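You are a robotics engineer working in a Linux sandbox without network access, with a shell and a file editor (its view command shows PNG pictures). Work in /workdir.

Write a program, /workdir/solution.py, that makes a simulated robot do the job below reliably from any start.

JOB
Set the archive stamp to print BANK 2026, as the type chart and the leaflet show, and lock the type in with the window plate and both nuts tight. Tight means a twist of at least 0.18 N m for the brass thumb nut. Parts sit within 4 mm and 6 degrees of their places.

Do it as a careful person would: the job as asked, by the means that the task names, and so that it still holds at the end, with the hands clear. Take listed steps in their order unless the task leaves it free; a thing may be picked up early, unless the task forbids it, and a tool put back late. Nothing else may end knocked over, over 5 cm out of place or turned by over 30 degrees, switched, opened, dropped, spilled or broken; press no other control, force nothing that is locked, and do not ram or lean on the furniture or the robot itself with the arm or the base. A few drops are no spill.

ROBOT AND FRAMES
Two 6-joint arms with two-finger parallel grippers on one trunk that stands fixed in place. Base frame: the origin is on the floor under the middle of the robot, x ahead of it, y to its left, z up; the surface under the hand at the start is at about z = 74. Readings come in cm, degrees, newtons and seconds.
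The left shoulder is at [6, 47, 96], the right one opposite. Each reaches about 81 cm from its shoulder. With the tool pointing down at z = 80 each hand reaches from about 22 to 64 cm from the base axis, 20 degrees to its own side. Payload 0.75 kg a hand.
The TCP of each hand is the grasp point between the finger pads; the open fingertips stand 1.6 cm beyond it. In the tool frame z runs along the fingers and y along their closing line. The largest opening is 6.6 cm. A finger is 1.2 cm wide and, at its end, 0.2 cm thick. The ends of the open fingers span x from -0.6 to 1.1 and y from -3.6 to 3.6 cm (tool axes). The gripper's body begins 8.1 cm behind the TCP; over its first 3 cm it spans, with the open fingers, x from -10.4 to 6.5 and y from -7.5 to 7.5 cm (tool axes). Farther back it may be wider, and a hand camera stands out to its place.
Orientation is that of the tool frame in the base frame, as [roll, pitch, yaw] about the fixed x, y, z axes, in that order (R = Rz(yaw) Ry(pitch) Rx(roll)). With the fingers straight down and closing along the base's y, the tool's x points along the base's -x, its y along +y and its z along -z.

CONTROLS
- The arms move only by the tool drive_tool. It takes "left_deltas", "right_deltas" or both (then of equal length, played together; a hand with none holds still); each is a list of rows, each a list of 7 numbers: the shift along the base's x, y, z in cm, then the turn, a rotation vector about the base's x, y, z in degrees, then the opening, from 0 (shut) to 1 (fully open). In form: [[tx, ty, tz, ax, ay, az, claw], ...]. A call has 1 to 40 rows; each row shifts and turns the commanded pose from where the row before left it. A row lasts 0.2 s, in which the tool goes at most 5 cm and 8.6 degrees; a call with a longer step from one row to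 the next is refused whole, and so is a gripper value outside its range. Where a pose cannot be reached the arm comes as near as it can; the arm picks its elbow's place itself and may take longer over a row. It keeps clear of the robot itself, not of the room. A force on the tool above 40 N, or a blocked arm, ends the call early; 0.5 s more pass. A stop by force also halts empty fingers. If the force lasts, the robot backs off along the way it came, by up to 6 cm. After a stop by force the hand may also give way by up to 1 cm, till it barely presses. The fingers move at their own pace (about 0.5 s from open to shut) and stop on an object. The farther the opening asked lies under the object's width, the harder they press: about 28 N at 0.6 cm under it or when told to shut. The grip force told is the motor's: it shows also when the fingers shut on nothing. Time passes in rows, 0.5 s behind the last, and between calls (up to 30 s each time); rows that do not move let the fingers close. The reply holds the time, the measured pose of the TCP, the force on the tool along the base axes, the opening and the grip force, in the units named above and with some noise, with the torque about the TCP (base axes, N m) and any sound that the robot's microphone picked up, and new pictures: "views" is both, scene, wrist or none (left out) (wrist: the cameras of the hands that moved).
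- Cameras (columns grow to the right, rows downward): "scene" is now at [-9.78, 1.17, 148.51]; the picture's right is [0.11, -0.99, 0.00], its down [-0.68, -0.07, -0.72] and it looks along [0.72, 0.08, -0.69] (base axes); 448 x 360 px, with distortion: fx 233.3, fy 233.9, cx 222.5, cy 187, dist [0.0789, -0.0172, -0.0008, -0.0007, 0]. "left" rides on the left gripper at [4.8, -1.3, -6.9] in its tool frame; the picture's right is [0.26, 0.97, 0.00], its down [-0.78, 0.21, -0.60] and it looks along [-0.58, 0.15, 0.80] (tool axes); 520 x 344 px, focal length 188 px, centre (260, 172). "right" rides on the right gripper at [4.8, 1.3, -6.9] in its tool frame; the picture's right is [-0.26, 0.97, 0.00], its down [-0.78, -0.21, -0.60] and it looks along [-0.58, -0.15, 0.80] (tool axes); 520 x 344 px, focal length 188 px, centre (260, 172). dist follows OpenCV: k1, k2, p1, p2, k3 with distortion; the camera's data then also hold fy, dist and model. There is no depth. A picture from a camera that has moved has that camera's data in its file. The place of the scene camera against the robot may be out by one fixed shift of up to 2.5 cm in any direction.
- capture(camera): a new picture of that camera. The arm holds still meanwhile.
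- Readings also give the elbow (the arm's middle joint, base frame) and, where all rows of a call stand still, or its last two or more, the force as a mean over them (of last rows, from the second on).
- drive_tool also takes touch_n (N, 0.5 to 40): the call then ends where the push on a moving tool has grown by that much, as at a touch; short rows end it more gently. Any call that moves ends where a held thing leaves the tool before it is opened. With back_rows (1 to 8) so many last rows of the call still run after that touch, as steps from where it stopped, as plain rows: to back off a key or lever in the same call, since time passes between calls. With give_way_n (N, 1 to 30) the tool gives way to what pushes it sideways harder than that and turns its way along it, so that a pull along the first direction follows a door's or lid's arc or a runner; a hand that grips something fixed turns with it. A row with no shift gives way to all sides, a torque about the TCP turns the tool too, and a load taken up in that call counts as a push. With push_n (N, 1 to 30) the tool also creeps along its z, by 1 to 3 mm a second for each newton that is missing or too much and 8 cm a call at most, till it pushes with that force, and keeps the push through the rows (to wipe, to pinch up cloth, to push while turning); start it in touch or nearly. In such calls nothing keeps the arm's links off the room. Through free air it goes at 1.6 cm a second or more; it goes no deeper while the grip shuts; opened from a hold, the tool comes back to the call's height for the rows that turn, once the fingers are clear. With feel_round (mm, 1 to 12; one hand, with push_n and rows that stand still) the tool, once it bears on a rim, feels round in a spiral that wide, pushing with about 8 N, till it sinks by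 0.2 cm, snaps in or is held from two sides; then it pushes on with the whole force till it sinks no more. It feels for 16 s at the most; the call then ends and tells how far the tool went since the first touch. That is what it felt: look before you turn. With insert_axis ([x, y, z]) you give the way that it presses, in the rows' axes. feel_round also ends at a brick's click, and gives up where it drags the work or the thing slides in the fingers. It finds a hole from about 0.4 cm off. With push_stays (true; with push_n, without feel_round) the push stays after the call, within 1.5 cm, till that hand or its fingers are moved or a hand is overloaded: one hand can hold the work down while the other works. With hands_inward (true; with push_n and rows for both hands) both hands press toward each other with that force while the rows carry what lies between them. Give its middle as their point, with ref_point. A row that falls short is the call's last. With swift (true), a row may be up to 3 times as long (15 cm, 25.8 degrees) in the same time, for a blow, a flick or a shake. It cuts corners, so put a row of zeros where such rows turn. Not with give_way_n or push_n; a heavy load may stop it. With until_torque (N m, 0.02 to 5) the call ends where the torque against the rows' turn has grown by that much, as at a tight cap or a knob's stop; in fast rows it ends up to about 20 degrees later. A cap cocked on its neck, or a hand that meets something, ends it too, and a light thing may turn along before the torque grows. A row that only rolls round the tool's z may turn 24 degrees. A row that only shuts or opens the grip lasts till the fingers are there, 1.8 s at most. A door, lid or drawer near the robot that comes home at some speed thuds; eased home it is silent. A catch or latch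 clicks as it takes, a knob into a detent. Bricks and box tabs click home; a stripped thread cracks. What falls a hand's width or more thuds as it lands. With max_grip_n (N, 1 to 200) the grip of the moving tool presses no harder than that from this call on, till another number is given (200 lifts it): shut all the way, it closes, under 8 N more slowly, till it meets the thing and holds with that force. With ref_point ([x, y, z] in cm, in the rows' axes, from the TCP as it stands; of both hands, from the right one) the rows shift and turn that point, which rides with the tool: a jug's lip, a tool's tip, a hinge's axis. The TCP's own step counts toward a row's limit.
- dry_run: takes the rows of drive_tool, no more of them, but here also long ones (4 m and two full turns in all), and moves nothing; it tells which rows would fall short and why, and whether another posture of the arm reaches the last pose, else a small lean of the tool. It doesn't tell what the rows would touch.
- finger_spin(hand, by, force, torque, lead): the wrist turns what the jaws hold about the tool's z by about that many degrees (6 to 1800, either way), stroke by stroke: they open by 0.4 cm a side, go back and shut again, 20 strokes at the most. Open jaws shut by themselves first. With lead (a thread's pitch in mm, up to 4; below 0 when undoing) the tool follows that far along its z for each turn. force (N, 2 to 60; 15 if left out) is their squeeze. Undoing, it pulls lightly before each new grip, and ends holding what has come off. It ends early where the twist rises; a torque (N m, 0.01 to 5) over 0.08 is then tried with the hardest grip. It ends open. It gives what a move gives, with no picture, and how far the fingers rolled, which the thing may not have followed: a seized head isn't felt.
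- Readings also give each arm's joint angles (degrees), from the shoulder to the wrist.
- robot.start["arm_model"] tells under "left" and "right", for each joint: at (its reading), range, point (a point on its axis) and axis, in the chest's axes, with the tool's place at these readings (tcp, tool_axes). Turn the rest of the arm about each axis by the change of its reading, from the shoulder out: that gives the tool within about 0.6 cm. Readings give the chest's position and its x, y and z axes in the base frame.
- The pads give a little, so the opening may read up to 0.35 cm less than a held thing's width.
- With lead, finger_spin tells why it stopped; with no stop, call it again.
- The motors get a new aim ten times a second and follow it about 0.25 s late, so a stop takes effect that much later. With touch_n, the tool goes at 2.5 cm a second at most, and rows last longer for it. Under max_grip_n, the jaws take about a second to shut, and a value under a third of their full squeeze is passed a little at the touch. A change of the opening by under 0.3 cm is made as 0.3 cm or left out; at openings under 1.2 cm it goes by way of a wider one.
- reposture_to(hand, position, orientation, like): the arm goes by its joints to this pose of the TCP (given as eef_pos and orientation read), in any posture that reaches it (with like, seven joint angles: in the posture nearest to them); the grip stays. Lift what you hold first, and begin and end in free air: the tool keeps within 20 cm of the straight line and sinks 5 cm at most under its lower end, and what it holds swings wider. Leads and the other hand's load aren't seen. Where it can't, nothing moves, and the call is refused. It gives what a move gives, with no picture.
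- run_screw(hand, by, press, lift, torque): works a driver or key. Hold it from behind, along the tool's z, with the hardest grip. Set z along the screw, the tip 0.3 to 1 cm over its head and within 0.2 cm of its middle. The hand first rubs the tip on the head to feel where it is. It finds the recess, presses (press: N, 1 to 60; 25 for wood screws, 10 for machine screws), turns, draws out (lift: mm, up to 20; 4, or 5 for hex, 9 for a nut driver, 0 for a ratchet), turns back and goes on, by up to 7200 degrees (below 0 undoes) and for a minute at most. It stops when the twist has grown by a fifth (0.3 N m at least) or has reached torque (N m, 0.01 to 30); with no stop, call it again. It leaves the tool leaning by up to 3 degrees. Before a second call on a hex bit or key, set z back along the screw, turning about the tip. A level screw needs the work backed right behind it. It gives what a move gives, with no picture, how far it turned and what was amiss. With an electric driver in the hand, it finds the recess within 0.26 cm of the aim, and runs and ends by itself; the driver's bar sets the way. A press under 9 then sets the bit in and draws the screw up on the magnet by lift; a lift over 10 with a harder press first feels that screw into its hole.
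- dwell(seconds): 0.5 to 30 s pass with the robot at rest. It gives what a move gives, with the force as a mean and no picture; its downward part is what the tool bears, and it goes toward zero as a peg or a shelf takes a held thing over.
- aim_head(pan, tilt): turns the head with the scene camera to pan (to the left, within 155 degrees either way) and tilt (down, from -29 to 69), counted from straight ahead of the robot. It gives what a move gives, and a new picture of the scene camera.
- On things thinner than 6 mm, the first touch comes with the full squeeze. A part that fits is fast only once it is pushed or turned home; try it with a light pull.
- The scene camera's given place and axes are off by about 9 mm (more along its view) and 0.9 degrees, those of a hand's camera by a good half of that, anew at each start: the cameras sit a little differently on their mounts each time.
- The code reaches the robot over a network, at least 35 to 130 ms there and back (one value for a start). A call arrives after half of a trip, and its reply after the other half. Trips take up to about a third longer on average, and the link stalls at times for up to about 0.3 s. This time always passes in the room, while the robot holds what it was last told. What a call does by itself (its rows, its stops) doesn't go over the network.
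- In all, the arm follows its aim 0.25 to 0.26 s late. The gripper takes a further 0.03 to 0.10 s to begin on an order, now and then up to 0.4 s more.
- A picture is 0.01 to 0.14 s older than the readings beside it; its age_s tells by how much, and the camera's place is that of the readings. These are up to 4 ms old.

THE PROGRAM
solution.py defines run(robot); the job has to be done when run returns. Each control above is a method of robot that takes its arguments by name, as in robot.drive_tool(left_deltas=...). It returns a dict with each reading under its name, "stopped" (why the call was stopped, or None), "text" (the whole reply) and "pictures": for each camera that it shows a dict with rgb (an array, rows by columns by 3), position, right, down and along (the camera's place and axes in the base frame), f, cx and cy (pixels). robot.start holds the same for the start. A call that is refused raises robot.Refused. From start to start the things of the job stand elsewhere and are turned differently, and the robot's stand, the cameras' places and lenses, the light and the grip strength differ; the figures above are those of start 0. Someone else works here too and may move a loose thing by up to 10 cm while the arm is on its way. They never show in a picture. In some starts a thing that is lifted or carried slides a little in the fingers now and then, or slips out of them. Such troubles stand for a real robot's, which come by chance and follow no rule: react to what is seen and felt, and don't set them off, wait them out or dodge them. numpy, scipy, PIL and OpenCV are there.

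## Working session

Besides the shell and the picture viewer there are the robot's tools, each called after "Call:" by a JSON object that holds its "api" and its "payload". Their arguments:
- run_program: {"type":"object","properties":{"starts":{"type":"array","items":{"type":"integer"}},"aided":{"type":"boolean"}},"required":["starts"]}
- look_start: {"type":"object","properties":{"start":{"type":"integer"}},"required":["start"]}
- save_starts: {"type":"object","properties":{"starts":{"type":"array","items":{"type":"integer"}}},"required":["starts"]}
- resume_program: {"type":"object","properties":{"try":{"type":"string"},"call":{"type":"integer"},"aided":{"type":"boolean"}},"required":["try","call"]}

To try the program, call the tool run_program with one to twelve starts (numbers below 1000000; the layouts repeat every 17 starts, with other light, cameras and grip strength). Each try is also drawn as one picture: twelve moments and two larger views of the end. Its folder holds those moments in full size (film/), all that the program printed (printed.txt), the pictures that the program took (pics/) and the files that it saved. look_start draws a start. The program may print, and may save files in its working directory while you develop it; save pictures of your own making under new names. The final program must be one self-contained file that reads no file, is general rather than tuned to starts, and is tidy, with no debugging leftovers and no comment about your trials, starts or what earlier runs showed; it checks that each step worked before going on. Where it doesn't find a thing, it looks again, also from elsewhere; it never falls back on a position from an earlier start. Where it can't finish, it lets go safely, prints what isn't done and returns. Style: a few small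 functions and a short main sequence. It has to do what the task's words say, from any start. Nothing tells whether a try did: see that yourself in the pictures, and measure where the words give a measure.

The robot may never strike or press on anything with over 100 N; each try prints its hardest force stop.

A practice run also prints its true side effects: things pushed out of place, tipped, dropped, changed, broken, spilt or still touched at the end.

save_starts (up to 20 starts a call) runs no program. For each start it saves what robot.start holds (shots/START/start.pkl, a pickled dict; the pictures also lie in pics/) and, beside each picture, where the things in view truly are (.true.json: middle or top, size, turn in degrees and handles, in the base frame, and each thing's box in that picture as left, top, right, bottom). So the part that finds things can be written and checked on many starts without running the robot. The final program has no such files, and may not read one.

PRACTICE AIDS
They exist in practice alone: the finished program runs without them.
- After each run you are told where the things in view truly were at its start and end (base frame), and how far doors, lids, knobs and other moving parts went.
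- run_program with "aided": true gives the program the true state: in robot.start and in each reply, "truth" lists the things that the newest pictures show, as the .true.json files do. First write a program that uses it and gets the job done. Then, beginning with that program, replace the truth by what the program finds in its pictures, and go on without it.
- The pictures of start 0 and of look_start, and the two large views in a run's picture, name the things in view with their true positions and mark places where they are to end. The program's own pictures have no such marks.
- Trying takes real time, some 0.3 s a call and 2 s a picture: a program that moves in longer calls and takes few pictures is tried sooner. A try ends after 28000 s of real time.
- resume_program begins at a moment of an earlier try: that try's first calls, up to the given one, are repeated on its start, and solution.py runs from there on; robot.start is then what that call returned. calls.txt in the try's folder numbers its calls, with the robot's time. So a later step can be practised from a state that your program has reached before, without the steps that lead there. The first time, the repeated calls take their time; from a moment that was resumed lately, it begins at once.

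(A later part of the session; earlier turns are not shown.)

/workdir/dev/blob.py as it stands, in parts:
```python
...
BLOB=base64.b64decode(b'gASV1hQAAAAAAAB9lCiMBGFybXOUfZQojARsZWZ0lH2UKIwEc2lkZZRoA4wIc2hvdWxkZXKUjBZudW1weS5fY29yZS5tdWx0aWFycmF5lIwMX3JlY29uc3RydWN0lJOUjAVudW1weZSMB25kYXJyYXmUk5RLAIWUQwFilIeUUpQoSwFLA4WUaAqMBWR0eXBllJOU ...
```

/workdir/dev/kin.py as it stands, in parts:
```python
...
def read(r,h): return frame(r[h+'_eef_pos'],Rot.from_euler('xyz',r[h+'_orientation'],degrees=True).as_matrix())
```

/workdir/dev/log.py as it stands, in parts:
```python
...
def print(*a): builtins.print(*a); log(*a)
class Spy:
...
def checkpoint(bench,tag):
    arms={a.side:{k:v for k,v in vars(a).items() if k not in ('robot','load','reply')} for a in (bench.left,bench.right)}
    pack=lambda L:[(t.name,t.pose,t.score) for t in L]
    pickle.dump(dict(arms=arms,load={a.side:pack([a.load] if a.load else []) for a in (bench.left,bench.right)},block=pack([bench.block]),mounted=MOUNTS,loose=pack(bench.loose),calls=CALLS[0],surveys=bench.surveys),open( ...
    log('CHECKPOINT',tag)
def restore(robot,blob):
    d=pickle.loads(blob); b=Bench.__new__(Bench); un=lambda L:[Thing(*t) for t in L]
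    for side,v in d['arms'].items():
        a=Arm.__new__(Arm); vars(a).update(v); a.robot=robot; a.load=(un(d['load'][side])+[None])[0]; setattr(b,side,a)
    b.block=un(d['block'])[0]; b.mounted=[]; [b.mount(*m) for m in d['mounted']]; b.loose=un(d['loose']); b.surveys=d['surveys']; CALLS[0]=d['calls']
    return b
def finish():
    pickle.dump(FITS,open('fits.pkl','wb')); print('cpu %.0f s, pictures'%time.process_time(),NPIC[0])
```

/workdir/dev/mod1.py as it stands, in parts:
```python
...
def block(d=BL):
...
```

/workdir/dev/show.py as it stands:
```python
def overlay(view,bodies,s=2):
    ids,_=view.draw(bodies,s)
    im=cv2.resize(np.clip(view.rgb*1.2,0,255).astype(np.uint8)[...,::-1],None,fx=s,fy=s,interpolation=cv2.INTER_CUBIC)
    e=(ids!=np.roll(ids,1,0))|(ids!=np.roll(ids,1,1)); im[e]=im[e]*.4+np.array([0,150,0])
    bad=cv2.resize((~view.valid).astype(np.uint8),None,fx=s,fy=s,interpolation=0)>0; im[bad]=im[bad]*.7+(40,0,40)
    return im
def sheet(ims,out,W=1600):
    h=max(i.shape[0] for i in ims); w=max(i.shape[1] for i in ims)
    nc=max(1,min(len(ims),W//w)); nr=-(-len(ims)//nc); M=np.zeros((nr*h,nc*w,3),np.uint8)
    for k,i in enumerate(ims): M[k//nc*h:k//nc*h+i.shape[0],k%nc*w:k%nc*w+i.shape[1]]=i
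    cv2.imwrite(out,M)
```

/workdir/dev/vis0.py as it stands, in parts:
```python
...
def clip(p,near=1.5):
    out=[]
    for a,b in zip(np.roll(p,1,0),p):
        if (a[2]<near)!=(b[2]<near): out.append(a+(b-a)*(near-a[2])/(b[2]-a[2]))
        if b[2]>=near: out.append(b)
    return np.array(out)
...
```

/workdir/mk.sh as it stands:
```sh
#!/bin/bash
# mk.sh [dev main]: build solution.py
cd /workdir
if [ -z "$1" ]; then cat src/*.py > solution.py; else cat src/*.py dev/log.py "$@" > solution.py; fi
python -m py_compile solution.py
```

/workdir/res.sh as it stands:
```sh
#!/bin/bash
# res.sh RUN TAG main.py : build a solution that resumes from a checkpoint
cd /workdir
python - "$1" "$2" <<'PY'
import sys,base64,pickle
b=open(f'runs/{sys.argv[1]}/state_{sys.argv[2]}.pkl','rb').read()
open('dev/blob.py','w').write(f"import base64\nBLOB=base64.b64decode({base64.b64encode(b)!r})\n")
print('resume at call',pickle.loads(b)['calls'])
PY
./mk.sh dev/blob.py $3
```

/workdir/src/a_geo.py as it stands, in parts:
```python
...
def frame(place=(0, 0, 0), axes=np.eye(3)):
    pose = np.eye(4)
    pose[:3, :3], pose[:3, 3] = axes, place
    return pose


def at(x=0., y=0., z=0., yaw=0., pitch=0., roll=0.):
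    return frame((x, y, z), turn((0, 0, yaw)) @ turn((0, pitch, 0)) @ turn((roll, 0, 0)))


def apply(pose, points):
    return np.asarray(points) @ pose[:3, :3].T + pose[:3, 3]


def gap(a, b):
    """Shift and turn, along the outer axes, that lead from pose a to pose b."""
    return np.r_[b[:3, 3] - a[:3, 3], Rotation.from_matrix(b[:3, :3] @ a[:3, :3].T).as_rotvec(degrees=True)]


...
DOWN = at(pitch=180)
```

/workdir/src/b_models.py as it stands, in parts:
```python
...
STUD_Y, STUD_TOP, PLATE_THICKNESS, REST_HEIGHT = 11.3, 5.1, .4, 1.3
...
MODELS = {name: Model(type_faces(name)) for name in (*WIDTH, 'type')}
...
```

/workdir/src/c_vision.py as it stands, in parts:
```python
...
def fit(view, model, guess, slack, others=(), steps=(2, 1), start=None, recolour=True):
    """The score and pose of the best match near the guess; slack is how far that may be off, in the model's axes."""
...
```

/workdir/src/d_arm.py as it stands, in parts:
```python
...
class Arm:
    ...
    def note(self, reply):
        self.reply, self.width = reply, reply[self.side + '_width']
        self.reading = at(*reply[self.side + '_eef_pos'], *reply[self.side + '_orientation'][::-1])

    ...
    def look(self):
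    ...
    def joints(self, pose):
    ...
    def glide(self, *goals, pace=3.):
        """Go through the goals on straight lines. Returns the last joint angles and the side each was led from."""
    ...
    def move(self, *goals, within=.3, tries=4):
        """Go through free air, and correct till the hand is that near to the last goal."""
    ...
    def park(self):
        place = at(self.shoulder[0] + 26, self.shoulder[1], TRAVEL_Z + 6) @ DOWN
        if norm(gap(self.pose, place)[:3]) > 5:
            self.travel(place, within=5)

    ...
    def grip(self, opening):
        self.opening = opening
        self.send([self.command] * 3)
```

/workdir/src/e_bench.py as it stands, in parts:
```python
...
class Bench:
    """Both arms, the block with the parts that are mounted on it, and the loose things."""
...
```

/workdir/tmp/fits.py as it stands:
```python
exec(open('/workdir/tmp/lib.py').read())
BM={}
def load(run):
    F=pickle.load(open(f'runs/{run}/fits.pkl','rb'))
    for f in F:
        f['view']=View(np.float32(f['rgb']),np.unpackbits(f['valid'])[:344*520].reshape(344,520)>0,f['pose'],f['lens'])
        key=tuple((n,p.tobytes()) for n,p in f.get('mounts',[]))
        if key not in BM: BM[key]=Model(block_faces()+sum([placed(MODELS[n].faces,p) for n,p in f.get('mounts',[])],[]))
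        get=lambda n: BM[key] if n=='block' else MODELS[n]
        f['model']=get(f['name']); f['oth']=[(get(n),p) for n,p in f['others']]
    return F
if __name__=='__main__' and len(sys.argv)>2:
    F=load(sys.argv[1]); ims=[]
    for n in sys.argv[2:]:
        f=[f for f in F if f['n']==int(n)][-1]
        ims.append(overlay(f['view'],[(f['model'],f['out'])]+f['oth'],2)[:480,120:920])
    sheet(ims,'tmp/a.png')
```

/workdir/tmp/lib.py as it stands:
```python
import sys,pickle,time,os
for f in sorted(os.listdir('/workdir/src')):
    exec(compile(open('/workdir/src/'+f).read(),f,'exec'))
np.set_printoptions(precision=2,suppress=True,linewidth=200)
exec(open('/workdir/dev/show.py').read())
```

Call:
{"api": "resume_program", "payload": {"try": "013_start1", "call": 351}}

```text
start 1: the program ran to its end; ended at 707 s after 49 calls; force stops 0; side effects: stamp nut is still touched; picture: runs/014_start1/film.png
truly, at the start (base frame, cm): letter b type middle [47.7, 35.8, 75.3], turned -91.0 degrees; letter a type middle [33.2, -3.8, 75.3], turned -100.0 degrees; letter n type middle [48.7, 46.7, 75.3], turned -67.0 degrees; letter k type middle [56.9, -23.4, 75.3], turned -55.0 degrees; type spacer middle [44.8, 31.9, 75.0], turned -102.0 degrees; figure two type middle [55.4, -3.1, 75.3], turned -77.0 degrees; figure nought type middle [37.2, 25.3, 75.3], turned -75.0 degrees; figure two type middle [42.4, 47.1, 75.3], turned -81.0 degrees; figure six type middle [41.2, -12.6, 75.3], turned -79.0 degrees; window plate middle [56.0, 35.7, 75.5], turned -89.0 degrees; brass thumb nut middle [60.6, 1.9, 74.5], turned 121.0 degrees; brass thumb nut middle [57.7, -12.1, 74.5], turned 94.0 degrees; figure five type middle [43.0, 36.5, 75.3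], turned -86.0 degrees; plate rest middle [56.0, 35.7, 74.6], turned -89.0 degrees; stamp block middle [45.0, 10.0, 76.6], turned -90.0 degrees; letter x type middle [49.0, -16.5, 75.3], turned -97.0 degrees
truly, at the end (base frame, cm): letter b type middle [44.9, 3.3, 78.3], turned -90.0 degrees; letter a type middle [44.9, 5.2, 78.3], turned -90.0 degrees; letter n type middle [45.0, 7.1, 78.3], turned -90.0 degrees; letter k type middle [45.0, 8.9, 78.3], turned -90.0 degrees; type spacer middle [45.0, 10.3, 78.0], turned -90.0 degrees; figure two type middle [45.0, 14.8, 78.3], turned -90.0 degrees; figure nought type middle [45.0, 13.2, 78.3], turned -90.0 degrees; figure two type middle [45.0, 11.6, 78.3], turned -90.0 degrees; figure six type middle [45.0, 16.3, 78.3], turned -90.0 degrees; window plate middle [45.0, 9.8, 78.0], turned -90.0 degrees; brass thumb nut middle [44.9, 21.2, 79.3], turned -50.0 degrees; brass thumb nut middle [57.7, -12.1, 74.5], turned 94.0 degrees; stamp block middle [44.9, 9.9, 76.6], turned -90.0 degrees; figure five type middle [43.0, 36.5, 75.3], turned -86.0 degrees; plate rest middle [56.0, 35.7, 74.6], turned -89.0 degrees; leaflet middle [79.7, 37.9, 87.3], turned -79.0 degrees
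eft_joint angles: [33.9, 34.6, 0.0, 90.0, -1.4, 55.1, -174.2]
left_elbow: [24.2, 34.7, 117.32]
right_eef_pos: [33.61, -47.72, 94.16]
right_orientation: [175.6, -0.9, -179.6]
right_ft_force: [0.1, -0.3, 0.5]
right_torque: [0.03, 0.04, -0.01]
right_width: 3.26
right_grasp_force: 0.0
right_joint angles: [-4.6, -9.8, 0.0, 124.4, 4.7, 66.8, -7.0]
right_elbow: [6.79, -47.08, 126.6]
chest position: [-0.02, -0.0, 96.01]
chest axes: [[1.0, 0.0, 0.0], [0.0, 1.0, 0.0], [0.0, 0.0, 1.0]]
head pan, tilt: [2.2, 42.8]
fingers rolled: 3.0
strokes: 3
stopped: the arm has no room for the strokes
nut 0.06 [0.27 -0.09 -1.25] tool [0.09 0.03 0.81] [-34.11 -44.35 79.20 1.37 54.92 174.02]
time: 673.3
left_eef_pos: [45.11, 21.11, 80.15]
left_orientation: [-178.0, 0.1, -31.6]
left_ft_force: [0.1, 0.4, 2.0]
left_torque: [-0.21, -0.21, -0.15]
left_width: 6.56
left_grasp_force: 0.1
left_joint angles: [34.3, 35.3, 0.0, 89.1, -2.4, 55.7, -176.0]
left_elbow: [24.3, 34.49, 116.99]
right_eef_pos: [33.61, -47.72, 94.16]
right_orientation: [175.6, -0.9, -179.5]
right_ft_force: [-0.6, 0.0, 0.3]
right_torque: [0.0, -0.01, -0.02]
right_width: 3.26
right_grasp_force: 0.1
right_joint angles: [-4.6, -9.8, 0.0, 124.4, 4.7, 66.8, -7.0]
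right_elbow: [6.79, -47.08, 126.6]
chest position: [-0.03, -0.0, 96.01]
chest axes: [[1.0, 0.0, 0.0001], [0.0, 1.0, 0.0], [-0.0001, 0.0, 1.0]]
head pan, tilt: [2.2, 42.8]
stopped: the force on the tool changed by as much as was asked; the commanded pose is now the measured one
fingers rolled: 1.0
strokes: 1
nut 0.05 [0.60 -0.04 -1.15] tool [0.24 -0.11 0.70] [-34.50 -43.67 78.28 2.38 55.55 175.74]
time: 707.3
left_eef_pos: [45.02, 21.23, 80.06]
left_orientation: [-178.0, -0.5, -11.3]
left_ft_force: [4.1, -2.2, 1.1]
left_torque: [0.27, 0.21, 0.0]
left_width: 2.46
left_grasp_force: 12.6
left_joint angles: [34.3, 35.2, 0.0, 89.4, -2.5, 55.7, -155.6]
left_elbow: [24.29, 34.51, 117.1]
right_eef_pos: [33.61, -47.72, 94.16]
right_orientation: [175.6, -0.9, -179.5]
right_ft_force: [0.4, -0.7, -0.1]
right_torque: [-0.02, 0.0, 0.01]
right_width: 3.26
right_grasp_force: 0.0
right_joint angles: [-4.6, -9.8, 0.0, 124.4, 4.7, 66.8, -7.0]
right_elbow: [6.79, -47.08, 126.6]
chest position: [-0.02, -0.0, 96.01]
chest axes: [[1.0, 0.0, 0.0], [0.0, 1.0, 0.0], [0.0, 0.0, 1.0]]
head pan, tilt: [2.2, 42.8]
fingers rolled: 3.0
strokes: 3
stopped: the arm has no room for the strokes
nut 0.10 [0.45 -0.02 -1.34] tool [0.15 0.05 0.60] [-34.47 -43.77 78.57 2.48 55.51 155.36]
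cpu 7 s, pictures 16
```

```bash
cd /workdir && cut -c1-200 runs/014_start1/dev.txt | grep -vE "^(left|right|chest|head)" ; tail -16 runs/014_start1/calls.txt
```

```text
[352]   l to [58.30 6.81 81.46] off [-0.16 -0.07 0.02 -0.24 -0.27 -0.51] w 4.22 F [3.8, -2.1, 4.5]
[353]    recognise nut 0.84 [61.07 1.98 73.85] -2
[353]    fit nut 0.87 [-0.05 0.08 -0.09 -0.41 -0.68 -0.90]
[353]    error l [0.34 0.30 -0.14 1.27 0.27 -0.11]
[354]   l to [59.69 4.63 78.40] off [-0.01 0.06 -0.26 0.13 -0.14 -0.53] w 4.22 F [-19.1, 11.7, 3.9]
[355]    fit nut 0.83 [-0.01 0.10 0.15 0.68 -0.39 -1.66]
[355]    error l [0.37 0.35 -0.31 0.61 0.70 -0.12]
[356]   l to [60.72 2.73 75.72] off [-0.07 -0.00 0.05 0.08 -0.01 0.42] w 4.22 F [-21.8, 14.1, 5.2]
[357]    grip 0 2.5
[358]   l to [60.63 2.61 79.24] off [-0.24 0.05 -0.74 0.41 0.73 -0.19] w 2.5 F [11.5, -8.5, -8.4]
[359]   l to [33.00 1.58 77.24] off [0.10 -0.01 0.29 -0.16 0.22 -0.57] w 2.46 F [-5.4, 7.9, 5.7]
[360]    fit nut 0.80 [0.14 -0.13 -0.05 -0.16 0.24 -0.00]
[361]   l to [32.94 1.76 75.29] off [0.21 -0.11 0.53 -0.28 -0.25 -0.33] w 2.46 F [1.9, 0.0, 6.5]
[363]    grip 4.26 4.26
[364]   l to [33.13 4.20 78.97] off [0.09 -0.10 0.41 -0.13 -0.37 -0.58] w 4.26 F [6.8, -8.5, -7.6]
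[365]   l to [33.18 0.95 83.45] off [-0.08 -0.37 0.14 -1.91 -1.37 -0.30] w 4.26 F [1.3, -2.1, 4.7]
[366]    recognise nut 0.92 [33.12 1.31 73.56] 0
[366]    fit nut 0.93 [-0.03 0.00 -0.40 0.31 -0.06 0.45]
[366]    error l [0.38 0.40 0.09 0.30 0.76 -0.12]
[367]   l to [33.09 1.31 79.45] off [-0.05 -0.02 -0.51 -0.51 -0.51 -0.07] w 4.26 F [-2.1, 1.4, 3.6]
[368]    fit nut 0.92 [0.06 0.02 0.18 -0.00 -0.47 0.28]
[368]    error l [0.42 0.40 -0.09 0.29 1.23 -0.13]
[369]   l to [33.15 1.34 75.95] off [0.22 -0.28 -0.21 -1.22 -0.77 0.13] w 4.26 F [2.2, -3.1, 5.3]
[370]   l to [33.15 1.34 75.95] off [0.18 -0.29 -0.21 -0.93 -0.49 -0.27] w 4.26 F [-7.6, 12.0, 2.8]
[371]   l to [33.15 1.34 75.95] off [0.18 -0.20 -0.05 -0.64 -0.43 0.13] w 4.26 F [3.3, -3.4, -6.7]
[372]   l to [33.15 1.34 75.95] off [0.15 -0.26 0.22 -0.48 -0.18 0.23] w 4.26 F [1.6, -3.5, -6.6]
[373]    grip 0 2.43
[374]   l to [33.32 1.02 79.72] off [-0.02 -0.01 -0.22 0.14 0.03 0.00] w 2.43 F [-1.3, 1.7, -7.7]
[374] CHECKPOINT held1
[375]   l to [45.46 20.94 83.81] off [0.10 -0.15 0.30 -0.31 1.33 -0.22] w 2.43 F [2.0, -2.8, 5.3]
[376]    fit block 0.85 [-0.42 0.11 0.35 0.06 1.20 -0.17]
[376]    error l [0.60 0.30 -0.45 0.19 0.03 0.05]
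[376]    fit nut 0.78 [0.10 -0.03 0.19 -0.92 -0.88 -0.08]
[377]   l to [45.44 21.05 81.62] off [-0.00 -0.02 0.26 0.09 0.43 -0.05] w 2.43 F [3.4, -2.2, 4.5]
[378]   l to [45.44 21.05 81.62] off [-0.03 -0.00 0.00 0.09 0.53 -0.05] w 2.43 F [0.3, 0.5, 5.0]
[379]    fit block 0.84 [0.04 0.03 -0.02 -0.06 0.38 -0.00]
[379]    error l [0.51 0.27 -0.42 0.24 -0.35 0.05]
[379]    fit nut 0.73 [0.05 -0.01 -0.12 -0.14 0.03 0.00]
[380]   l to [45.42 21.10 81.54] off [-0.15 -0.05 -0.11 0.34 0.35 -0.05] w 2.43 F [-10.3, 7.3, 2.4]
[381]   l to [45.42 21.10 81.54] off [0.07 -0.14 0.15 -0.46 -0.05 -0.06] w 2.43 F [9.2, -7.3, -5.8]
[382]   l to [45.42 21.10 81.54] off [0.17 -0.03 0.09 -0.27 -0.35 0.25] w 2.43 F [6.5, -4.7, 0.2]
[383]   l to [45.42 21.10 81.54] off [-0.17 0.20 -0.06 0.53 0.55 0.15] w 2.43 F [-0.1, 0.2, 2.6]
[383] CHECKPOINT over1
[384]    fit block 0.84 [-0.03 -0.02 0.04 -0.06 0.13 -0.00]
[384]    error l [0.52 0.28 -0.44 0.29 -0.48 0.05]
[384]    fit nut 0.76 [0.01 -0.01 -0.03 -0.08 0.06 -0.00]
[384] hover [-0.26 0.06 0.19] lean 0.7 0.5
[385]   l to [45.42 21.11 80.57] off [0.03 0.02 -0.02 0.09 -0.08 0.15] w 2.43 F [2.7, -1.1, 7.5]
[386]    fit block 0.85 [0.03 0.04 -0.03 0.02 -0.09 0.07]
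[386]    error l [0.51 0.25 -0.42 0.28 -0.40 -0.01]
[386]    fit nut 0.76 [-0.00 0.02 0.05 -1.26 -1.81 0.00]
[386] down [-0.01 -0.14 -0.64] lean 0.2 2.7
[387]   l to [45.81 21.08 80.52] off [-0.17 0.01 0.06 0.08 0.40 -0.01] w 2.43 F [-17.1, 10.9, 4.7]
[388]    fit block 0.83 [0.03 0.02 0.02 -0.01 0.63 -0.32]
[388]    error l [0.34 0.23 -0.43 0.26 -1.03 0.30]
[388]    fit nut 0.79 [0.01 -0.01 -0.01 -0.45 -0.59 -0.01]
[388] x+ [-0.00 -0.16 -0.66] lean 0.3 3.5
[389]   l to [45.01 21.12 80.53] off [0.24 0.00 0.04 -0.34 -0.63 0.20] w 2.43 F [12.5, -7.7, -8.9]
[390]    fit block 0.84 [-0.07 0.00 -0.02 -0.06 -0.67 0.29]
[390]    error l [0.55 0.22 -0.40 0.34 -0.37 0.01]
[390]    fit nut 0.75 [0.00 -0.00 -0.00 -0.58 0.18 -0.01]
[390] x- [-0.02 -0.14 -0.63] lean 0.2 4.0
[391]   l to [45.41 21.11 80.53] off [0.02 0.01 0.10 -0.16 0.03 -0.19] w 2.43 F [8.8, -4.8, -2.6]
[392]    fit block 0.85 [0.01 -0.03 -0.02 -0.01 -0.09 0.02]
[392]    error l [0.55 0.25 -0.38 0.36 -0.28 -0.01]
[392]    fit nut 0.73 [-0.00 -0.01 -0.00 -0.01 -0.09 -0.01]
[392] 0 [-0.06 -0.14 -0.59] lean 0.2 4.1
[393] finger_spin {'hand': 'left', 'by': 1080, 'lead': 1.0, 'torque': 0.3} STOPPED the force on the tool changed by as much as was asked; the commanded pose is now the measured one time: 602.3 | left_
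[393] time: 602.3
stopped: the force on the tool changed by as much as was asked; the commanded pose is now the measured one
fingers rolled: 91.0
strokes: 3
[394]    fit block 0.82 [-0.14 0.23 -0.28 0.95 -0.43 -0.38]
[394]    error l [0.66 0.12 -0.28 -0.58 0.18 0.37]
[394]    fit nut 0.07 [0.00 -0.08 -0.03 -1.51 -0.25 -0.00]
[394] nut 0.07 [0.16 -0.27 -1.23] tool [0.03 -0.21 0.93] [-34.00 -44.29 79.00 0.43 54.67 175.87]
[395] finger_spin {'hand': 'left', 'by': 1080, 'lead': 1.0, 'torque': 0.3} STOPPED the arm has no room for the strokes time: 630.5 | left_eef_pos: [44.97, 21.25, 80.26] | left_orientation: [-178.9, -0
[395] time: 630.5
fingers rolled: 3.0
strokes: 3
stopped: the arm has no room for the strokes
[396]    fit block 0.83 [-0.09 0.04 0.04 0.21 0.00 0.26]
[396]    error l [0.80 0.09 -0.36 -0.79 0.19 0.10]
[396]    fit nut 0.06 [-0.02 0.00 0.06 -0.80 -0.44 -0.00]
[396] nut 0.06 [0.27 -0.09 -1.25] tool [0.09 0.03 0.81] [-34.11 -44.35 79.20 1.37 54.92 174.02]
[397] finger_spin {'hand': 'left', 'by': 1080, 'lead': 1.0, 'torque': 0.3} STOPPED the force on the tool changed by as much as was asked; the commanded pose is now the measured one time: 673.3 | left_
[397] time: 673.3
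stopped: the force on the tool changed by as much as was asked; the commanded pose is now the measured one
fingers rolled: 1.0
strokes: 1
[398]    fit block 0.81 [0.02 0.01 -0.04 0.03 -0.04 0.00]
[398]    error l [0.79 0.08 -0.33 -0.82 0.23 0.10]
[398]    fit nut 0.05 [-0.21 -0.16 0.28 0.20 -0.44 -0.00]
[398] nut 0.05 [0.60 -0.04 -1.15] tool [0.24 -0.11 0.70] [-34.50 -43.67 78.28 2.38 55.55 175.74]
[399] finger_spin {'hand': 'left', 'by': 1080, 'lead': 1.0, 'torque': 0.3} STOPPED the arm has no room for the strokes time: 707.3 | left_eef_pos: [45.02, 21.23, 80.06] | left_orientation: [-178.0, -0
[399] time: 707.3
fingers rolled: 3.0
strokes: 3
stopped: the arm has no room for the strokes
[400]    fit block 0.81 [-0.07 -0.05 0.07 -0.10 0.80 0.05]
[400]    error l [0.79 0.12 -0.38 -0.75 -0.57 0.04]
[400]    fit nut 0.10 [-0.06 0.07 0.20 -0.20 -0.53 -0.00]
[400] nut 0.10 [0.45 -0.02 -1.34] tool [0.15 0.05 0.60] [-34.47 -43.77 78.57 2.48 55.51 155.36]
[400] cpu 7 s, pictures 16
385 552.1 s drive_tool
386 552.1 s capture
387 553.8 s drive_tool
388 553.8 s capture
389 555.6 s drive_tool
390 555.7 s capture
391 557.2 s drive_tool
392 557.3 s capture
393 602.3 s finger_spin
394 602.3 s capture
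395 630.5 s finger_spin
396 630.6 s capture
397 673.3 s finger_spin
398 673.3 s capture
399 707.3 s finger_spin
400 707.3 s capture
```

```bash
cd /workdir && python - <<'EOF'
exec(open('tmp/fits.py').read().split('if __name__')[0])
F=load('014_start1'); ns=sorted({f['n'] for f in F}); print(ns)
ims=[]
for n in [ns[k] for k in (1,4,5,7,11,12,13,14,-1)]:
    f=[f for f in F if f['n']==n][-1]
    v=f['view']
    raw=cv2.resize(np.uint8(np.clip(v.rgb*1.2,0,255))[...,::-1],None,fx=2,fy=2,interpolation=cv2.INTER_CUBIC)
    ims.append(np.hstack([raw[100:500,390:650],overlay(f['view'],[(f['model'],f['out'])]+f['oth'],2)[100:500,390:650]]))
sheet(ims,'tmp/a.png')
EOF
```

```text
[353, 355, 360, 366, 368, 376, 379, 384, 386, 388, 390, 392, 394, 396, 398, 400]
```

View /workdir/tmp/a.png

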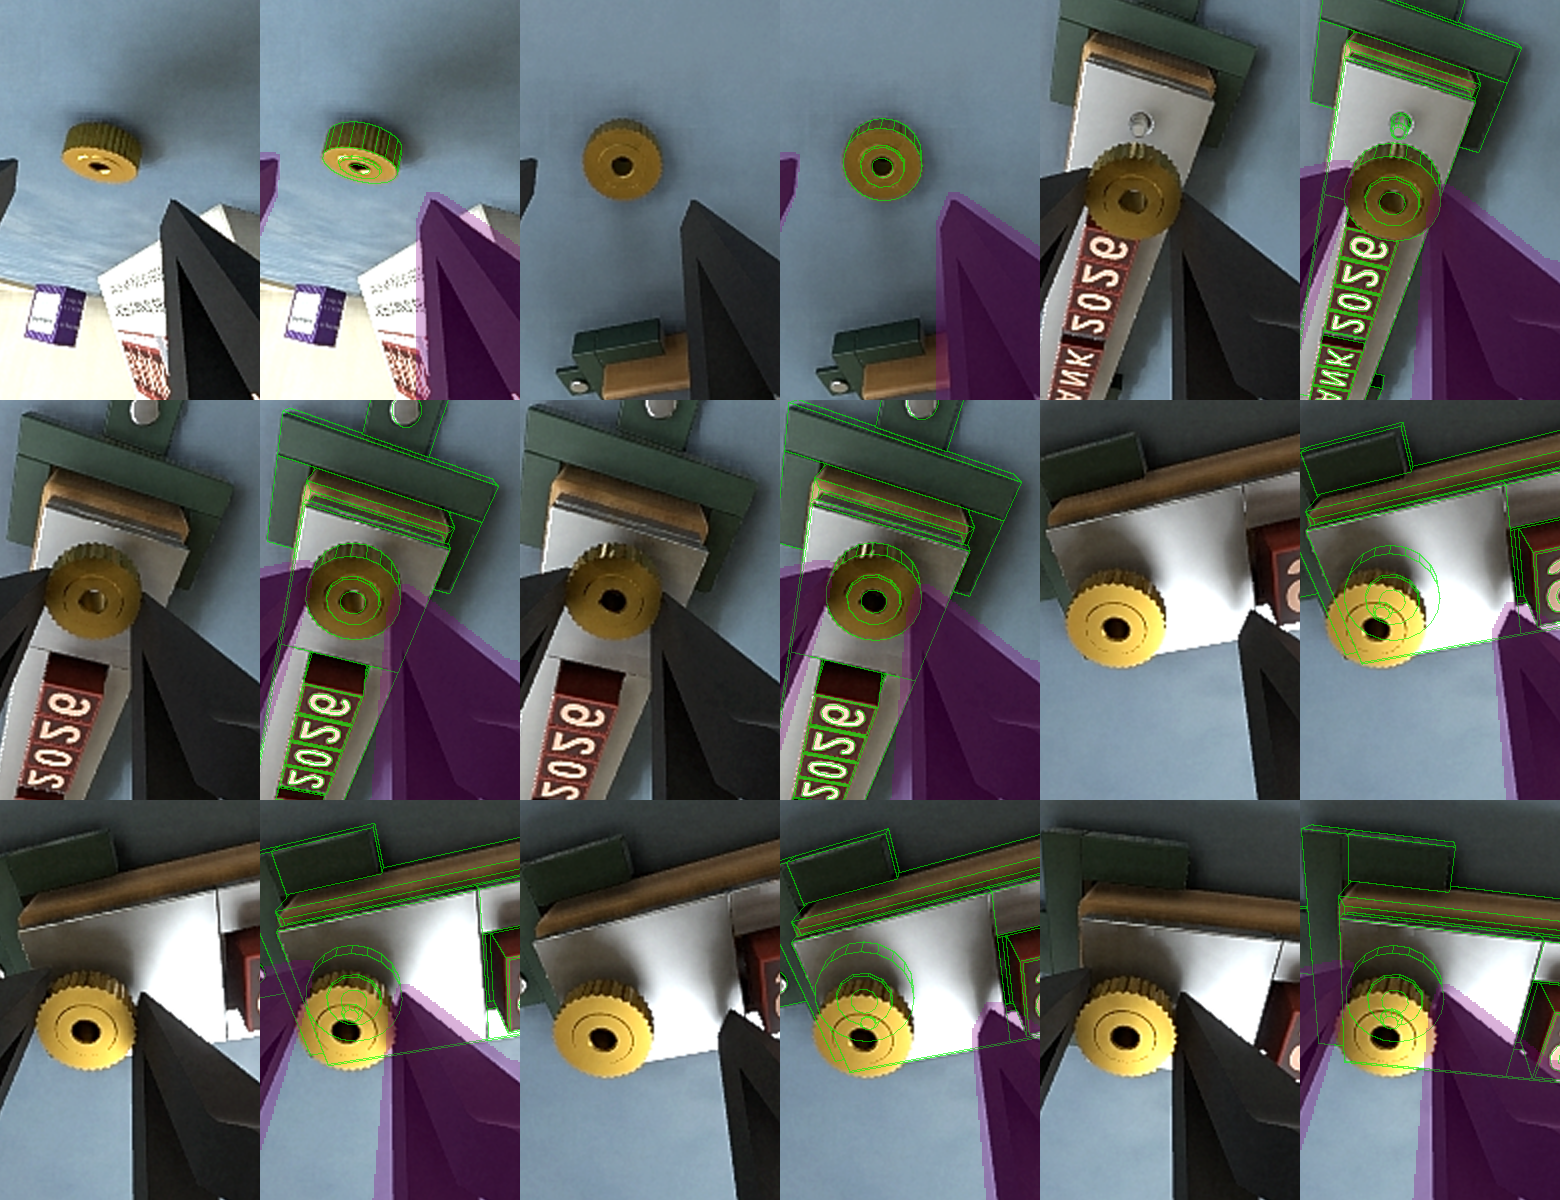

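```bash
cd /workdir && cat > dev/r4.py <<'EOF'
def roll(arm, to, pace=23.5, **options):
    angle = to - arm.joints(arm.command)[5]
    count = int(abs(angle) / pace) + 1
    before=arm.joints(arm.reading)[5]
    r=arm.robot.drive_tool(**{arm.side + '_deltas': [[0, 0, 0, *arm.command[:3, 2] * angle / count, arm.opening / 6.6]] * count}, **options)
    arm.note(r)
    arm.command = arm.reading if r['stopped'] else arm.command @ at(yaw=angle)
    print('roll %.0f -> %.1f (%.0f)'%(before,arm.joints(arm.reading)[5],to),'T',r[arm.side+'_torque'],'F',r[arm.side+'_ft_force'],'w',arm.width,r[arm.side+'_grasp_force'],(inv(STUD)@arm.pose)[:3,3],'t',r['time'],str(r['stopped'])[:40],r.get('sound'))
    return r['stopped']
def run(robot):
    global STUD
    robot=Spy(robot)
    try:
        bench=restore(robot,BLOB); arm=bench.left; side=1
        STUD=stud = bench.block.pose @ at(0, side * STUD_Y, STUD_TOP)
        def nut(x,y,z):
            axes = (at(yaw=-90*side) @ DOWN)[:3,:3]
            return frame(apply(stud,(x,y,z)) - axes @ arm.hold[:3,3], axes)
        print('hold',arm.hold[:3,3])
        arm.glide(nut(0,0,-1.1),pace=.5)
        roll(arm,-150)
        for k in range(10):
            st=roll(arm,150,until_torque=.2)
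            arm.grip(3.6)
            roll(arm,57)
            v=arm.look()
            sc,p=fit(v,MODELS['nut'],stud@at(z=-.5),(.3,.3,.5,.2,.2,.1),[bench.block.body],(4,2,1))
            print('   nut %.2f'%sc,(inv(stud)@p)[:3,3])
            if k==0: arm.move(at(*apply(stud,(0,0,-.95+.45+1.6)),-90)@DOWN,within=.2)
            roll(arm,-150)
            arm.grip(0)
            if st and k>1: break
        checkpoint(bench,'down')
    except Exception: print(traceback.format_exc())
    finish()
EOF
./res.sh 014_start1 over1 dev/r4.py
```

```text
resume at call 383
```

Call:
{"api": "resume_program", "payload": {"try": "014_start1", "call": 383}}

```text
start 1: the program ran to its end; ended at 658 s after 66 calls; force stops 1, the hardest at 64 N; side effects: none; picture: runs/015_start1/film.png
truly, at the start (base frame, cm): letter b type middle [47.7, 35.8, 75.3], turned -91.0 degrees; letter a type middle [33.2, -3.8, 75.3], turned -100.0 degrees; letter n type middle [48.7, 46.7, 75.3], turned -67.0 degrees; letter k type middle [56.9, -23.4, 75.3], turned -55.0 degrees; type spacer middle [44.8, 31.9, 75.0], turned -102.0 degrees; figure two type middle [55.4, -3.1, 75.3], turned -77.0 degrees; figure nought type middle [37.2, 25.3, 75.3], turned -75.0 degrees; figure two type middle [42.4, 47.1, 75.3], turned -81.0 degrees; figure six type middle [41.2, -12.6, 75.3], turned -79.0 degrees; window plate middle [56.0, 35.7, 75.5], turned -89.0 degrees; brass thumb nut middle [60.6, 1.9, 74.5], turned 121.0 degrees; brass thumb nut middle [57.7, -12.1, 74.5], turned 94.0 degrees; figure five type middle [43.0, 36.5, 75.3], turned -86.0 degrees; plate rest middle [56.0, 35.7, 74.6], turned -89.0 degrees; stamp block middle [45.0, 10.0, 76.6], turned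 -90.0 degrees; letter x type middle [49.0, -16.5, 75.3], turned -97.0 degrees
truly, at the end (base frame, cm): letter b type middle [44.9, 3.3, 78.3], turned -90.0 degrees; letter a type middle [44.9, 5.2, 78.3], turned -90.0 degrees; letter n type middle [45.0, 7.1, 78.3], turned -90.0 degrees; letter k type middle [45.0, 8.9, 78.3], turned -90.0 degrees; figure two type middle [45.0, 14.8, 78.3], turned -90.0 degrees; figure nought type middle [45.0, 13.2, 78.3], turned -90.0 degrees; figure two type middle [45.0, 11.6, 78.3], turned -90.0 degrees; figure six type middle [45.0, 16.4, 78.3], turned -90.0 degrees; window plate middle [45.0, 9.8, 78.0], turned -90.0 degrees; brass thumb nut middle [54.1, 23.5, 74.6], turned 24.0 degrees; brass thumb nut middle [57.7, -12.1, 74.5], turned 94.0 degrees; stamp block middle [45.0, 9.9, 76.6], turned -90.0 degrees; figure five type middle [43.0, 36.5, 75.3], turned -86.0 degrees; plate rest middle [56.0, 35.8, 74.6], turned -89.0 degrees; leaflet middle [79.7, 37.9, 87.3], turned -79.0 degrees; letter x type middle [49.0, -16.5, 75.3], turned -97.0 degrees
ne None
roll 153 -> 59.9 (57) T [0.08, 0.33, 0.04] F [11.3, -7.7, -2.8] w 3.58 0.1 [0.69 2.38 1.04] t 593.0 None None
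   nut 0.11 [0.00 -0.08 -0.70]
roll 59 -> -146.8 (-150) T [-0.08, -0.33, -0.09] F [-11.5, 6.5, 0.6] w 3.58 0.2 [0.71 2.23 2.16] t 595.5 None None
roll -147 -> 153.0 (150) T [-0.15, -0.24, 0.0] F [-7.2, 4.7, -1.1] w 0.0 25.6 [0.51 2.30 1.57] t 600.1 None None
roll 153 -> 60.3 (57) T [0.16, 0.29, 0.02] F [12.2, -6.7, -2.7] w 3.58 0.1 [0.58 2.41 0.98] t 603.2 None None
   nut 0.14 [0.01 -0.09 -0.67]
roll 60 -> -146.7 (-150) T [-0.08, -0.26, -0.04] F [-12.0, 7.0, 1.2] w 3.58 0.1 [0.69 2.19 2.16] t 605.7 None None
roll -147 -> 153.1 (150) T [-0.14, -0.35, -0.04] F [-8.3, 3.7, -2.2] w 0.0 25.4 [0.48 2.38 1.42] t 610.2 None None
roll 153 -> 60.3 (57) T [-0.08, -0.03, 0.03] F [6.5, -2.6, -3.2] w 3.58 0.0 [0.66 2.44 1.09] t 613.3 None None
   nut 0.08 [0.01 -0.10 -0.68]
roll 60 -> -146.4 (-150) T [0.24, 0.19, -0.06] F [-5.4, 2.6, 2.9] w 3.58 0.1 [0.71 2.25 2.20] t 615.8 None None
roll -147 -> 152.9 (150) T [-0.05, -0.24, -0.03] F [-6.9, 3.5, -2.4] w 0.0 25.7 [0.52 2.32 1.49] t 620.4 None None
roll 153 -> 60.4 (57) T [0.12, 0.32, 0.05] F [13.0, -7.5, -3.2] w 3.58 0.0 [0.57 2.40 1.00] t 623.5 None None
   nut 0.11 [0.02 -0.09 -0.66]
roll 60 -> -146.4 (-150) T [-0.06, -0.21, -0.08] F [-9.5, 6.8, 0.9] w 3.58 0.0 [0.68 2.22 2.19] t 626.0 None None
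roll -147 -> 153.0 (150) T [-0.07, -0.23, -0.03] F [-6.0, 3.1, -1.9] w 0.0 25.5 [0.55 2.35 1.52] t 630.5 None None
roll 154 -> 60.3 (57) T [0.1, 0.31, 0.05] F [11.0, -7.1, -2.8] w 3.58 0.0 [0.65 2.40 1.11] t 634.0 None None
   nut 0.11 [0.02 -0.09 -0.70]
roll 60 -> -146.3 (-150) T [-0.08, -0.24, -0.06] F [-11.3, 6.4, 1.7] w 3.58 0.0 [0.79 2.22 2.20] t 636.5 None None
roll -147 -> 153.3 (150) T [-0.09, -0.34, -0.06] F [-6.6, 3.7, -2.7] w 0.0 25.6 [0.38 2.34 1.35] t 641.0 None None
roll 154 -> 59.8 (57) T [0.14, 0.36, 0.0] F [13.5, -6.8, -3.8] w 3.58 0.2 [0.59 2.42 0.92] t 644.3 None None
   nut 0.10 [0.01 -0.09 -0.66]
roll 59 -> -146.3 (-150) T [-0.1, -0.32, -0.06] F [-11.7, 7.6, 0.5] w 3.58 0.0 [0.69 2.28 2.15] t 646.8 None None
roll -147 -> 153.4 (150) T [-0.04, -0.13, 0.01] F [-4.0, 2.1, -2.1] w 0.0 25.8 [0.47 2.27 1.46] t 651.3 None None
roll 154 -> 60.3 (57) T [0.12, 0.32, 0.02] F [13.5, -7.3, -3.6] w 3.58 0.0 [0.57 2.44 0.89] t 654.4 None None
   nut 0.06 [0.02 -0.09 -0.68]
roll 60 -> -146.8 (-150) T [0.01, -0.09, -0.02] F [-6.8, 4.0, 1.4] w 3.58 0.0 [0.63 2.30 2.06] t 657.0 None None
cpu 2 s, pictures 10
```

```bash
cd /workdir && head -22 runs/015_start1/dev.txt | cut -c1-700
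```

```text
[383] hold [0.18 0.04 2.14]
[384]   l to [45.42 21.10 80.14] off [0.03 -0.07 0.38 -0.06 -0.05 -0.05] w 2.43 F [-4.3, 1.7, 11.5]
[385] drive_tool {} STOPPED stopped in row 6 (left hand): the held thing left the tool; the commanded pose is now the measured one time: 554.0 | left_eef_pos: [46.46, 21.42, 81.11] | left_orientation: [-177.8, 3.1, -144.6] | left_ft_force: [-4.3, 3.5, -0.9] | left_torque: [-0.13, -0.13, 0.06] | left_width: 0.0 | left_grasp_force: 25.3 | left_joint angles: [33.1, 34.0, 0.0, 89.3, -2.5, 53.6, 69.8] | left_elbow: [24.21, 35.1, 117.5] | right_eef_pos: [33.61, -47.72, 94.14] | right_orientation: [175.6, -0.9, -179.6] | right_ft_force: [0.4, 0.7, -0.9] | right_torque: [0.01, -0.02, -0.01] | right_width: 3.26 | right_grasp_force: 0.1 | right_joint angles: [-4.6, -9.8, 0.0, 124.4, 4.7, 66.8, -6.9] |
[385] roll 57 -> -70.0 (-150) T [-0.13, -0.13, 0.06] F [-4.3, 3.5, -0.9] w 0.0 25.3 [1.49 0.46 1.59] t 554.0 stopped in row 6 (left hand): the held t None
[386] roll -70 -> 148.6 (150) T [0.08, 0.27, 0.07] F [-0.1, 1.1, 2.4] w 0.0 25.3 [1.56 0.44 2.06] t 556.6 None None
[387]    grip 3.6 3.58
[388] roll 150 -> 60.3 (57) T [0.13, -0.06, -0.25] F [1.2, 7.0, 5.3] w 3.58 0.1 [2.14 1.44 2.11] t 559.3 None None
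[389]    fit nut 0.76 [-0.86 -0.05 0.41 0.01 -0.03 -0.01]
[389]    nut 0.76 [-0.86 -0.05 -0.09]
[390]   l to [45.46 21.28 80.20] off [1.93 1.43 1.11 1.73 -1.66 -0.77] w 3.46 F [21.7, 3.3, 3.8]
[391]   l to [45.46 21.28 80.20] off [1.85 1.52 1.08 1.53 -1.85 -0.17] w 3.42 F [21.5, 7.1, 10.2]
[392]   l to [45.46 21.28 80.20] off [1.78 1.59 1.02 1.43 -1.95 -0.07] w 3.42 F [20.7, 11.9, 16.7]
[393]   l to [45.46 21.28 80.20] off [1.18 1.77 0.77 1.64 -0.95 0.24] w 3.52 F [13.2, 21.1, 23.4]
[394] drive_tool {} STOPPED stopped in row 3 (left hand): the force on the tool passed its limit at 64 N (the readings are from after the stop); the commanded pose is now the measured one time: 566.0 | left_eef_pos: [45.44, 23.18, 81.47] | left_orientation: [179.9, -1.7, 108.7] | left_ft_force: [-10.1, 5.6, 1.6] | left_torque: [0.06, 0.15, -0.02] | left_width: 3.58 | left_grasp_force: 0.0 | left_joint angles: [31.6, 33.1, 0.0, 90.1, -1.4, 58.1, -39.0] | left_elbow: [24.19, 35.81, 117.9] | right_eef_pos: [33.6, -47.73, 94.15] | right_orientation: [175.6, -0.9, -179.6] | right_ft_force: [-0.3, 0.2, -0.2] | right_torque: [-0.02, 0.02, -0.03] | right_width: 3.26 | right_grasp_force: 0.0 | right_
[394] roll 57 -> 38.9 (-150) T [0.06, 0.15, -0.02] F [-10.1, 5.6, 1.6] w 3.58 0.0 [0.41 2.18 1.95] t 566.0 stopped in row 3 (left hand): the force  None
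[395]    grip 0 0.0
[396] roll 41 -> 153.1 (150) T [-0.07, -0.13, 0.04] F [-9.9, 4.4, 2.5] w 0.0 25.6 [0.71 2.13 2.30] t 569.0 None None
[397]    grip 3.6 3.58
[398] roll 153 -> 60.2 (57) T [0.23, 0.26, -0.01] F [8.3, -4.8, -0.5] w 3.58 0.2 [0.76 2.32 1.60] t 572.2 None None
[399]    fit nut 0.80 [0.02 -0.05 -0.04 -0.06 -0.00 0.00]
[399]    nut 0.80 [0.02 -0.05 -0.54]
[400] roll 60 -> -146.6 (-150) T [-0.11, -0.35, -0.09] F [-12.6, 6.7, 1.3] w 3.58 0.0 [0.74 2.19 2.26] t 574.7 None None
```

```bash
cd /workdir && cat > dev/r5.py <<'EOF'
def roll(arm, angle, pace=23.5, **options):
    count = int(abs(angle) / pace) + 1
    r=arm.robot.drive_tool(**{arm.side + '_deltas': [[0, 0, 0, *arm.command[:3, 2] * angle / count, arm.opening / 6.6]] * count}, **options)
    arm.note(r)
    arm.command = arm.reading if r['stopped'] else arm.command @ at(yaw=angle)
    print(' roll',angle,'q',np.array(r[arm.side+'_joint angles'])[[0,1,3,4,5,6]],'pos',arm.reading[:3,3],'dq',arm.joints(arm.command)-arm.joints(arm.reading),'Tz',r[arm.side+'_torque'][2],str(r['stopped'])[:20])
def sync(arm):
    r=arm.robot.reposture_to(hand=arm.side,position=arm.reply[arm.side+'_eef_pos'],orientation=arm.reply[arm.side+'_orientation'])
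    arm.command=arm.reading; t=arm.reply['time']; arm.note(r); print('sync',gap(arm.command,arm.reading),r['time']-t,r['stopped'],r['text'].split('head pan')[1][:300])
def run(robot):
    robot=Spy(robot)
    try:
        bench=Bench(robot); arm=bench.left
        print(robot.start['left_orientation'],robot.start['right_orientation'],robot.start['arm_model']['left']['range'])
        bench.right.park()
        for k in range(2):
            arm.move(at(45,21,88,-33)@DOWN,within=.2)
            for a in (70,70,-70,-70,-70,-70,70,70): roll(arm,a)
            if k==0: sync(arm)
    except Exception: print(traceback.format_exc())
    finish()
EOF
./mk.sh dev/r5.py
```

```text
(no output)
```

Call:
{"api": "run_program", "payload": {"starts": [1]}}

```text
start 1: the program ran to its end; ended at 31 s after 22 calls; force stops 0; side effects: none; picture: runs/016_start1/film.png
truly, at the start (base frame, cm): letter b type middle [47.7, 35.8, 75.3], turned -91.0 degrees; letter a type middle [33.2, -3.8, 75.3], turned -100.0 degrees; letter n type middle [48.7, 46.7, 75.3], turned -67.0 degrees; letter k type middle [56.9, -23.4, 75.3], turned -55.0 degrees; type spacer middle [44.8, 31.9, 75.0], turned -102.0 degrees; figure two type middle [55.4, -3.1, 75.3], turned -77.0 degrees; figure nought type middle [37.2, 25.3, 75.3], turned -75.0 degrees; figure two type middle [42.4, 47.1, 75.3], turned -81.0 degrees; figure six type middle [41.2, -12.6, 75.3], turned -79.0 degrees; window plate middle [56.0, 35.7, 75.5], turned -89.0 degrees; brass thumb nut middle [60.6, 1.9, 74.5], turned 121.0 degrees; brass thumb nut middle [57.7, -12.1, 74.5], turned 94.0 degrees; figure five type middle [43.0, 36.5, 75.3], turned -86.0 degrees; plate rest middle [56.0,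 35.7, 74.6], turned -89.0 degrees; stamp block middle [45.0, 10.0, 76.6], turned -90.0 degrees; letter x type middle [49.0, -16.5, 75.3], turned -97.0 degrees
truly, at the end (base frame, cm): letter b type middle [47.7, 35.8, 75.3], turned -91.0 degrees; letter a type middle [33.2, -3.8, 75.3], turned -100.0 degrees; letter n type middle [48.7, 46.7, 75.3], turned -67.0 degrees; letter k type middle [56.9, -23.4, 75.3], turned -55.0 degrees; type spacer middle [44.8, 31.9, 75.0], turned -102.0 degrees; figure two type middle [55.4, -3.1, 75.3], turned -77.0 degrees; figure nought type middle [37.2, 25.3, 75.3], turned -75.0 degrees; figure two type middle [42.4, 47.1, 75.3], turned -81.0 degrees; figure six type middle [41.2, -12.6, 75.3], turned -79.0 degrees; window plate middle [56.0, 35.7, 75.5], turned -89.0 degrees; brass thumb nut middle [60.6, 1.9, 74.5], turned 121.0 degrees; brass thumb nut middle [57.7, -12.1, 74.5], turned 94.0 degrees; stamp block middle [45.0, 10.0, 76.6], turned -90.0 degrees; figure five type middle [43.0, 36.5, 75.3], turned -86.0 degrees; plate rest middle [56.0, 35.7, 74.6], turned -89.0 degrees; leaflet middle [79.7, 37.9, 87.3], turned -79.0 degrees
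[179.8, -0.5, 179.9] [-179.5, -0.5, -179.8] [[-175.0, 175.0], [-104.0, 70.0], [0.0, 0.0], [2.0, 178.0], [-175.0, 175.0], [-105.0, 126.0], [-175.0, 175.0]]
 roll 70 q [33.40 28.50 84.30 0.80 67.40 -69.60] pos [45.18 20.77 87.93] dq [-0.33 -0.13 -0.03 0.91 -0.60 0.04] Tz -0.02 None
 roll 70 q [33.60 28.90 83.60 0.20 68.50 -138.90] pos [45.19 20.91 87.97] dq [-0.23 -0.53 0.74 0.28 -1.85 0.68] Tz 0.04 None
 roll -70 q [33.40 29.00 83.50 0.90 68.00 -71.00] pos [45.32 20.71 87.94] dq [-0.40 -0.59 0.77 1.01 -1.25 -1.47] Tz 0.01 None
 roll -70 q [33.50 29.00 84.50 0.40 66.50 -0.40] pos [45.35 20.78 87.44] dq [-0.28 -0.61 -0.22 0.49 0.30 -0.86] Tz 0.06 None
 roll -70 q [34.00 29.00 84.50 -0.90 66.50 70.40] pos [45.32 20.78 87.43] dq [0.25 -0.58 -0.29 -0.85 0.32 0.01] Tz 0.04 None
 roll -70 q [34.10 29.00 84.20 -1.00 67.60 140.10] pos [45.10 20.85 87.59] dq [0.38 -0.61 0.08 -0.95 -0.89 -0.34] Tz -0.06 None
 roll 70 q [34.10 29.00 84.30 -0.80 66.80 71.50] pos [45.31 20.74 87.52] dq [0.27 -0.63 -0.02 -0.78 -0.04 1.10] Tz -0.05 None
 roll 70 q [33.80 29.00 84.90 0.20 66.20 1.00] pos [45.16 20.74 87.28] dq [-0.03 -0.62 -0.54 0.27 0.43 0.58] Tz -0.04 None
sync [-0.11 0.07 -0.17 0.08 0.31 -0.20] 0.8000000000000007 None , tilt: [2.2, 42.8]
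 roll 70 q [33.70 28.00 85.30 -0.10 67.00 -68.80] pos [44.93 21.06 87.91] dq [0.02 -2.42 -0.32 -0.10 -0.10 0.72] Tz 0.01 None
 roll 70 q [33.70 27.90 85.30 0.00 67.00 -138.70] pos [44.97 21.01 87.94] dq [0.03 -2.45 -0.20 -0.09 -0.10 0.73] Tz -0.04 None
 roll -70 q [33.70 27.90 85.30 0.00 67.00 -70.20] pos [44.97 21.00 87.97] dq [0.03 -2.41 -0.21 -0.04 -0.09 -0.79] Tz -0.06 None
 roll -70 q [33.70 27.90 85.20 0.00 67.00 -0.40] pos [45.00 21.01 87.99] dq [0.01 -2.37 -0.24 -0.08 -0.01 -0.89] Tz 0.0 None
 roll -70 q [33.70 27.80 85.30 0.10 66.80 69.80] pos [45.02 20.95 88.03] dq [0.03 -2.31 -0.25 -0.00 0.14 -0.61] Tz -0.02 None
 roll -70 q [33.70 27.80 85.30 0.10 66.80 140.00] pos [45.01 20.96 88.06] dq [0.03 -2.33 -0.15 -0.01 -0.05 -0.51] Tz -0.01 None
 roll 70 q [33.70 27.70 85.30 0.10 66.80 70.90] pos [45.00 20.95 88.08] dq [0.06 -2.30 -0.16 -0.04 -0.05 0.34] Tz 0.04 None
 roll 70 q [33.70 27.70 85.30 0.10 66.80 1.20] pos [45.00 20.99 88.09] dq [-0.01 -2.19 -0.34 0.03 0.11 0.64] Tz 0.02 None
cpu 1 s, pictures 0
```

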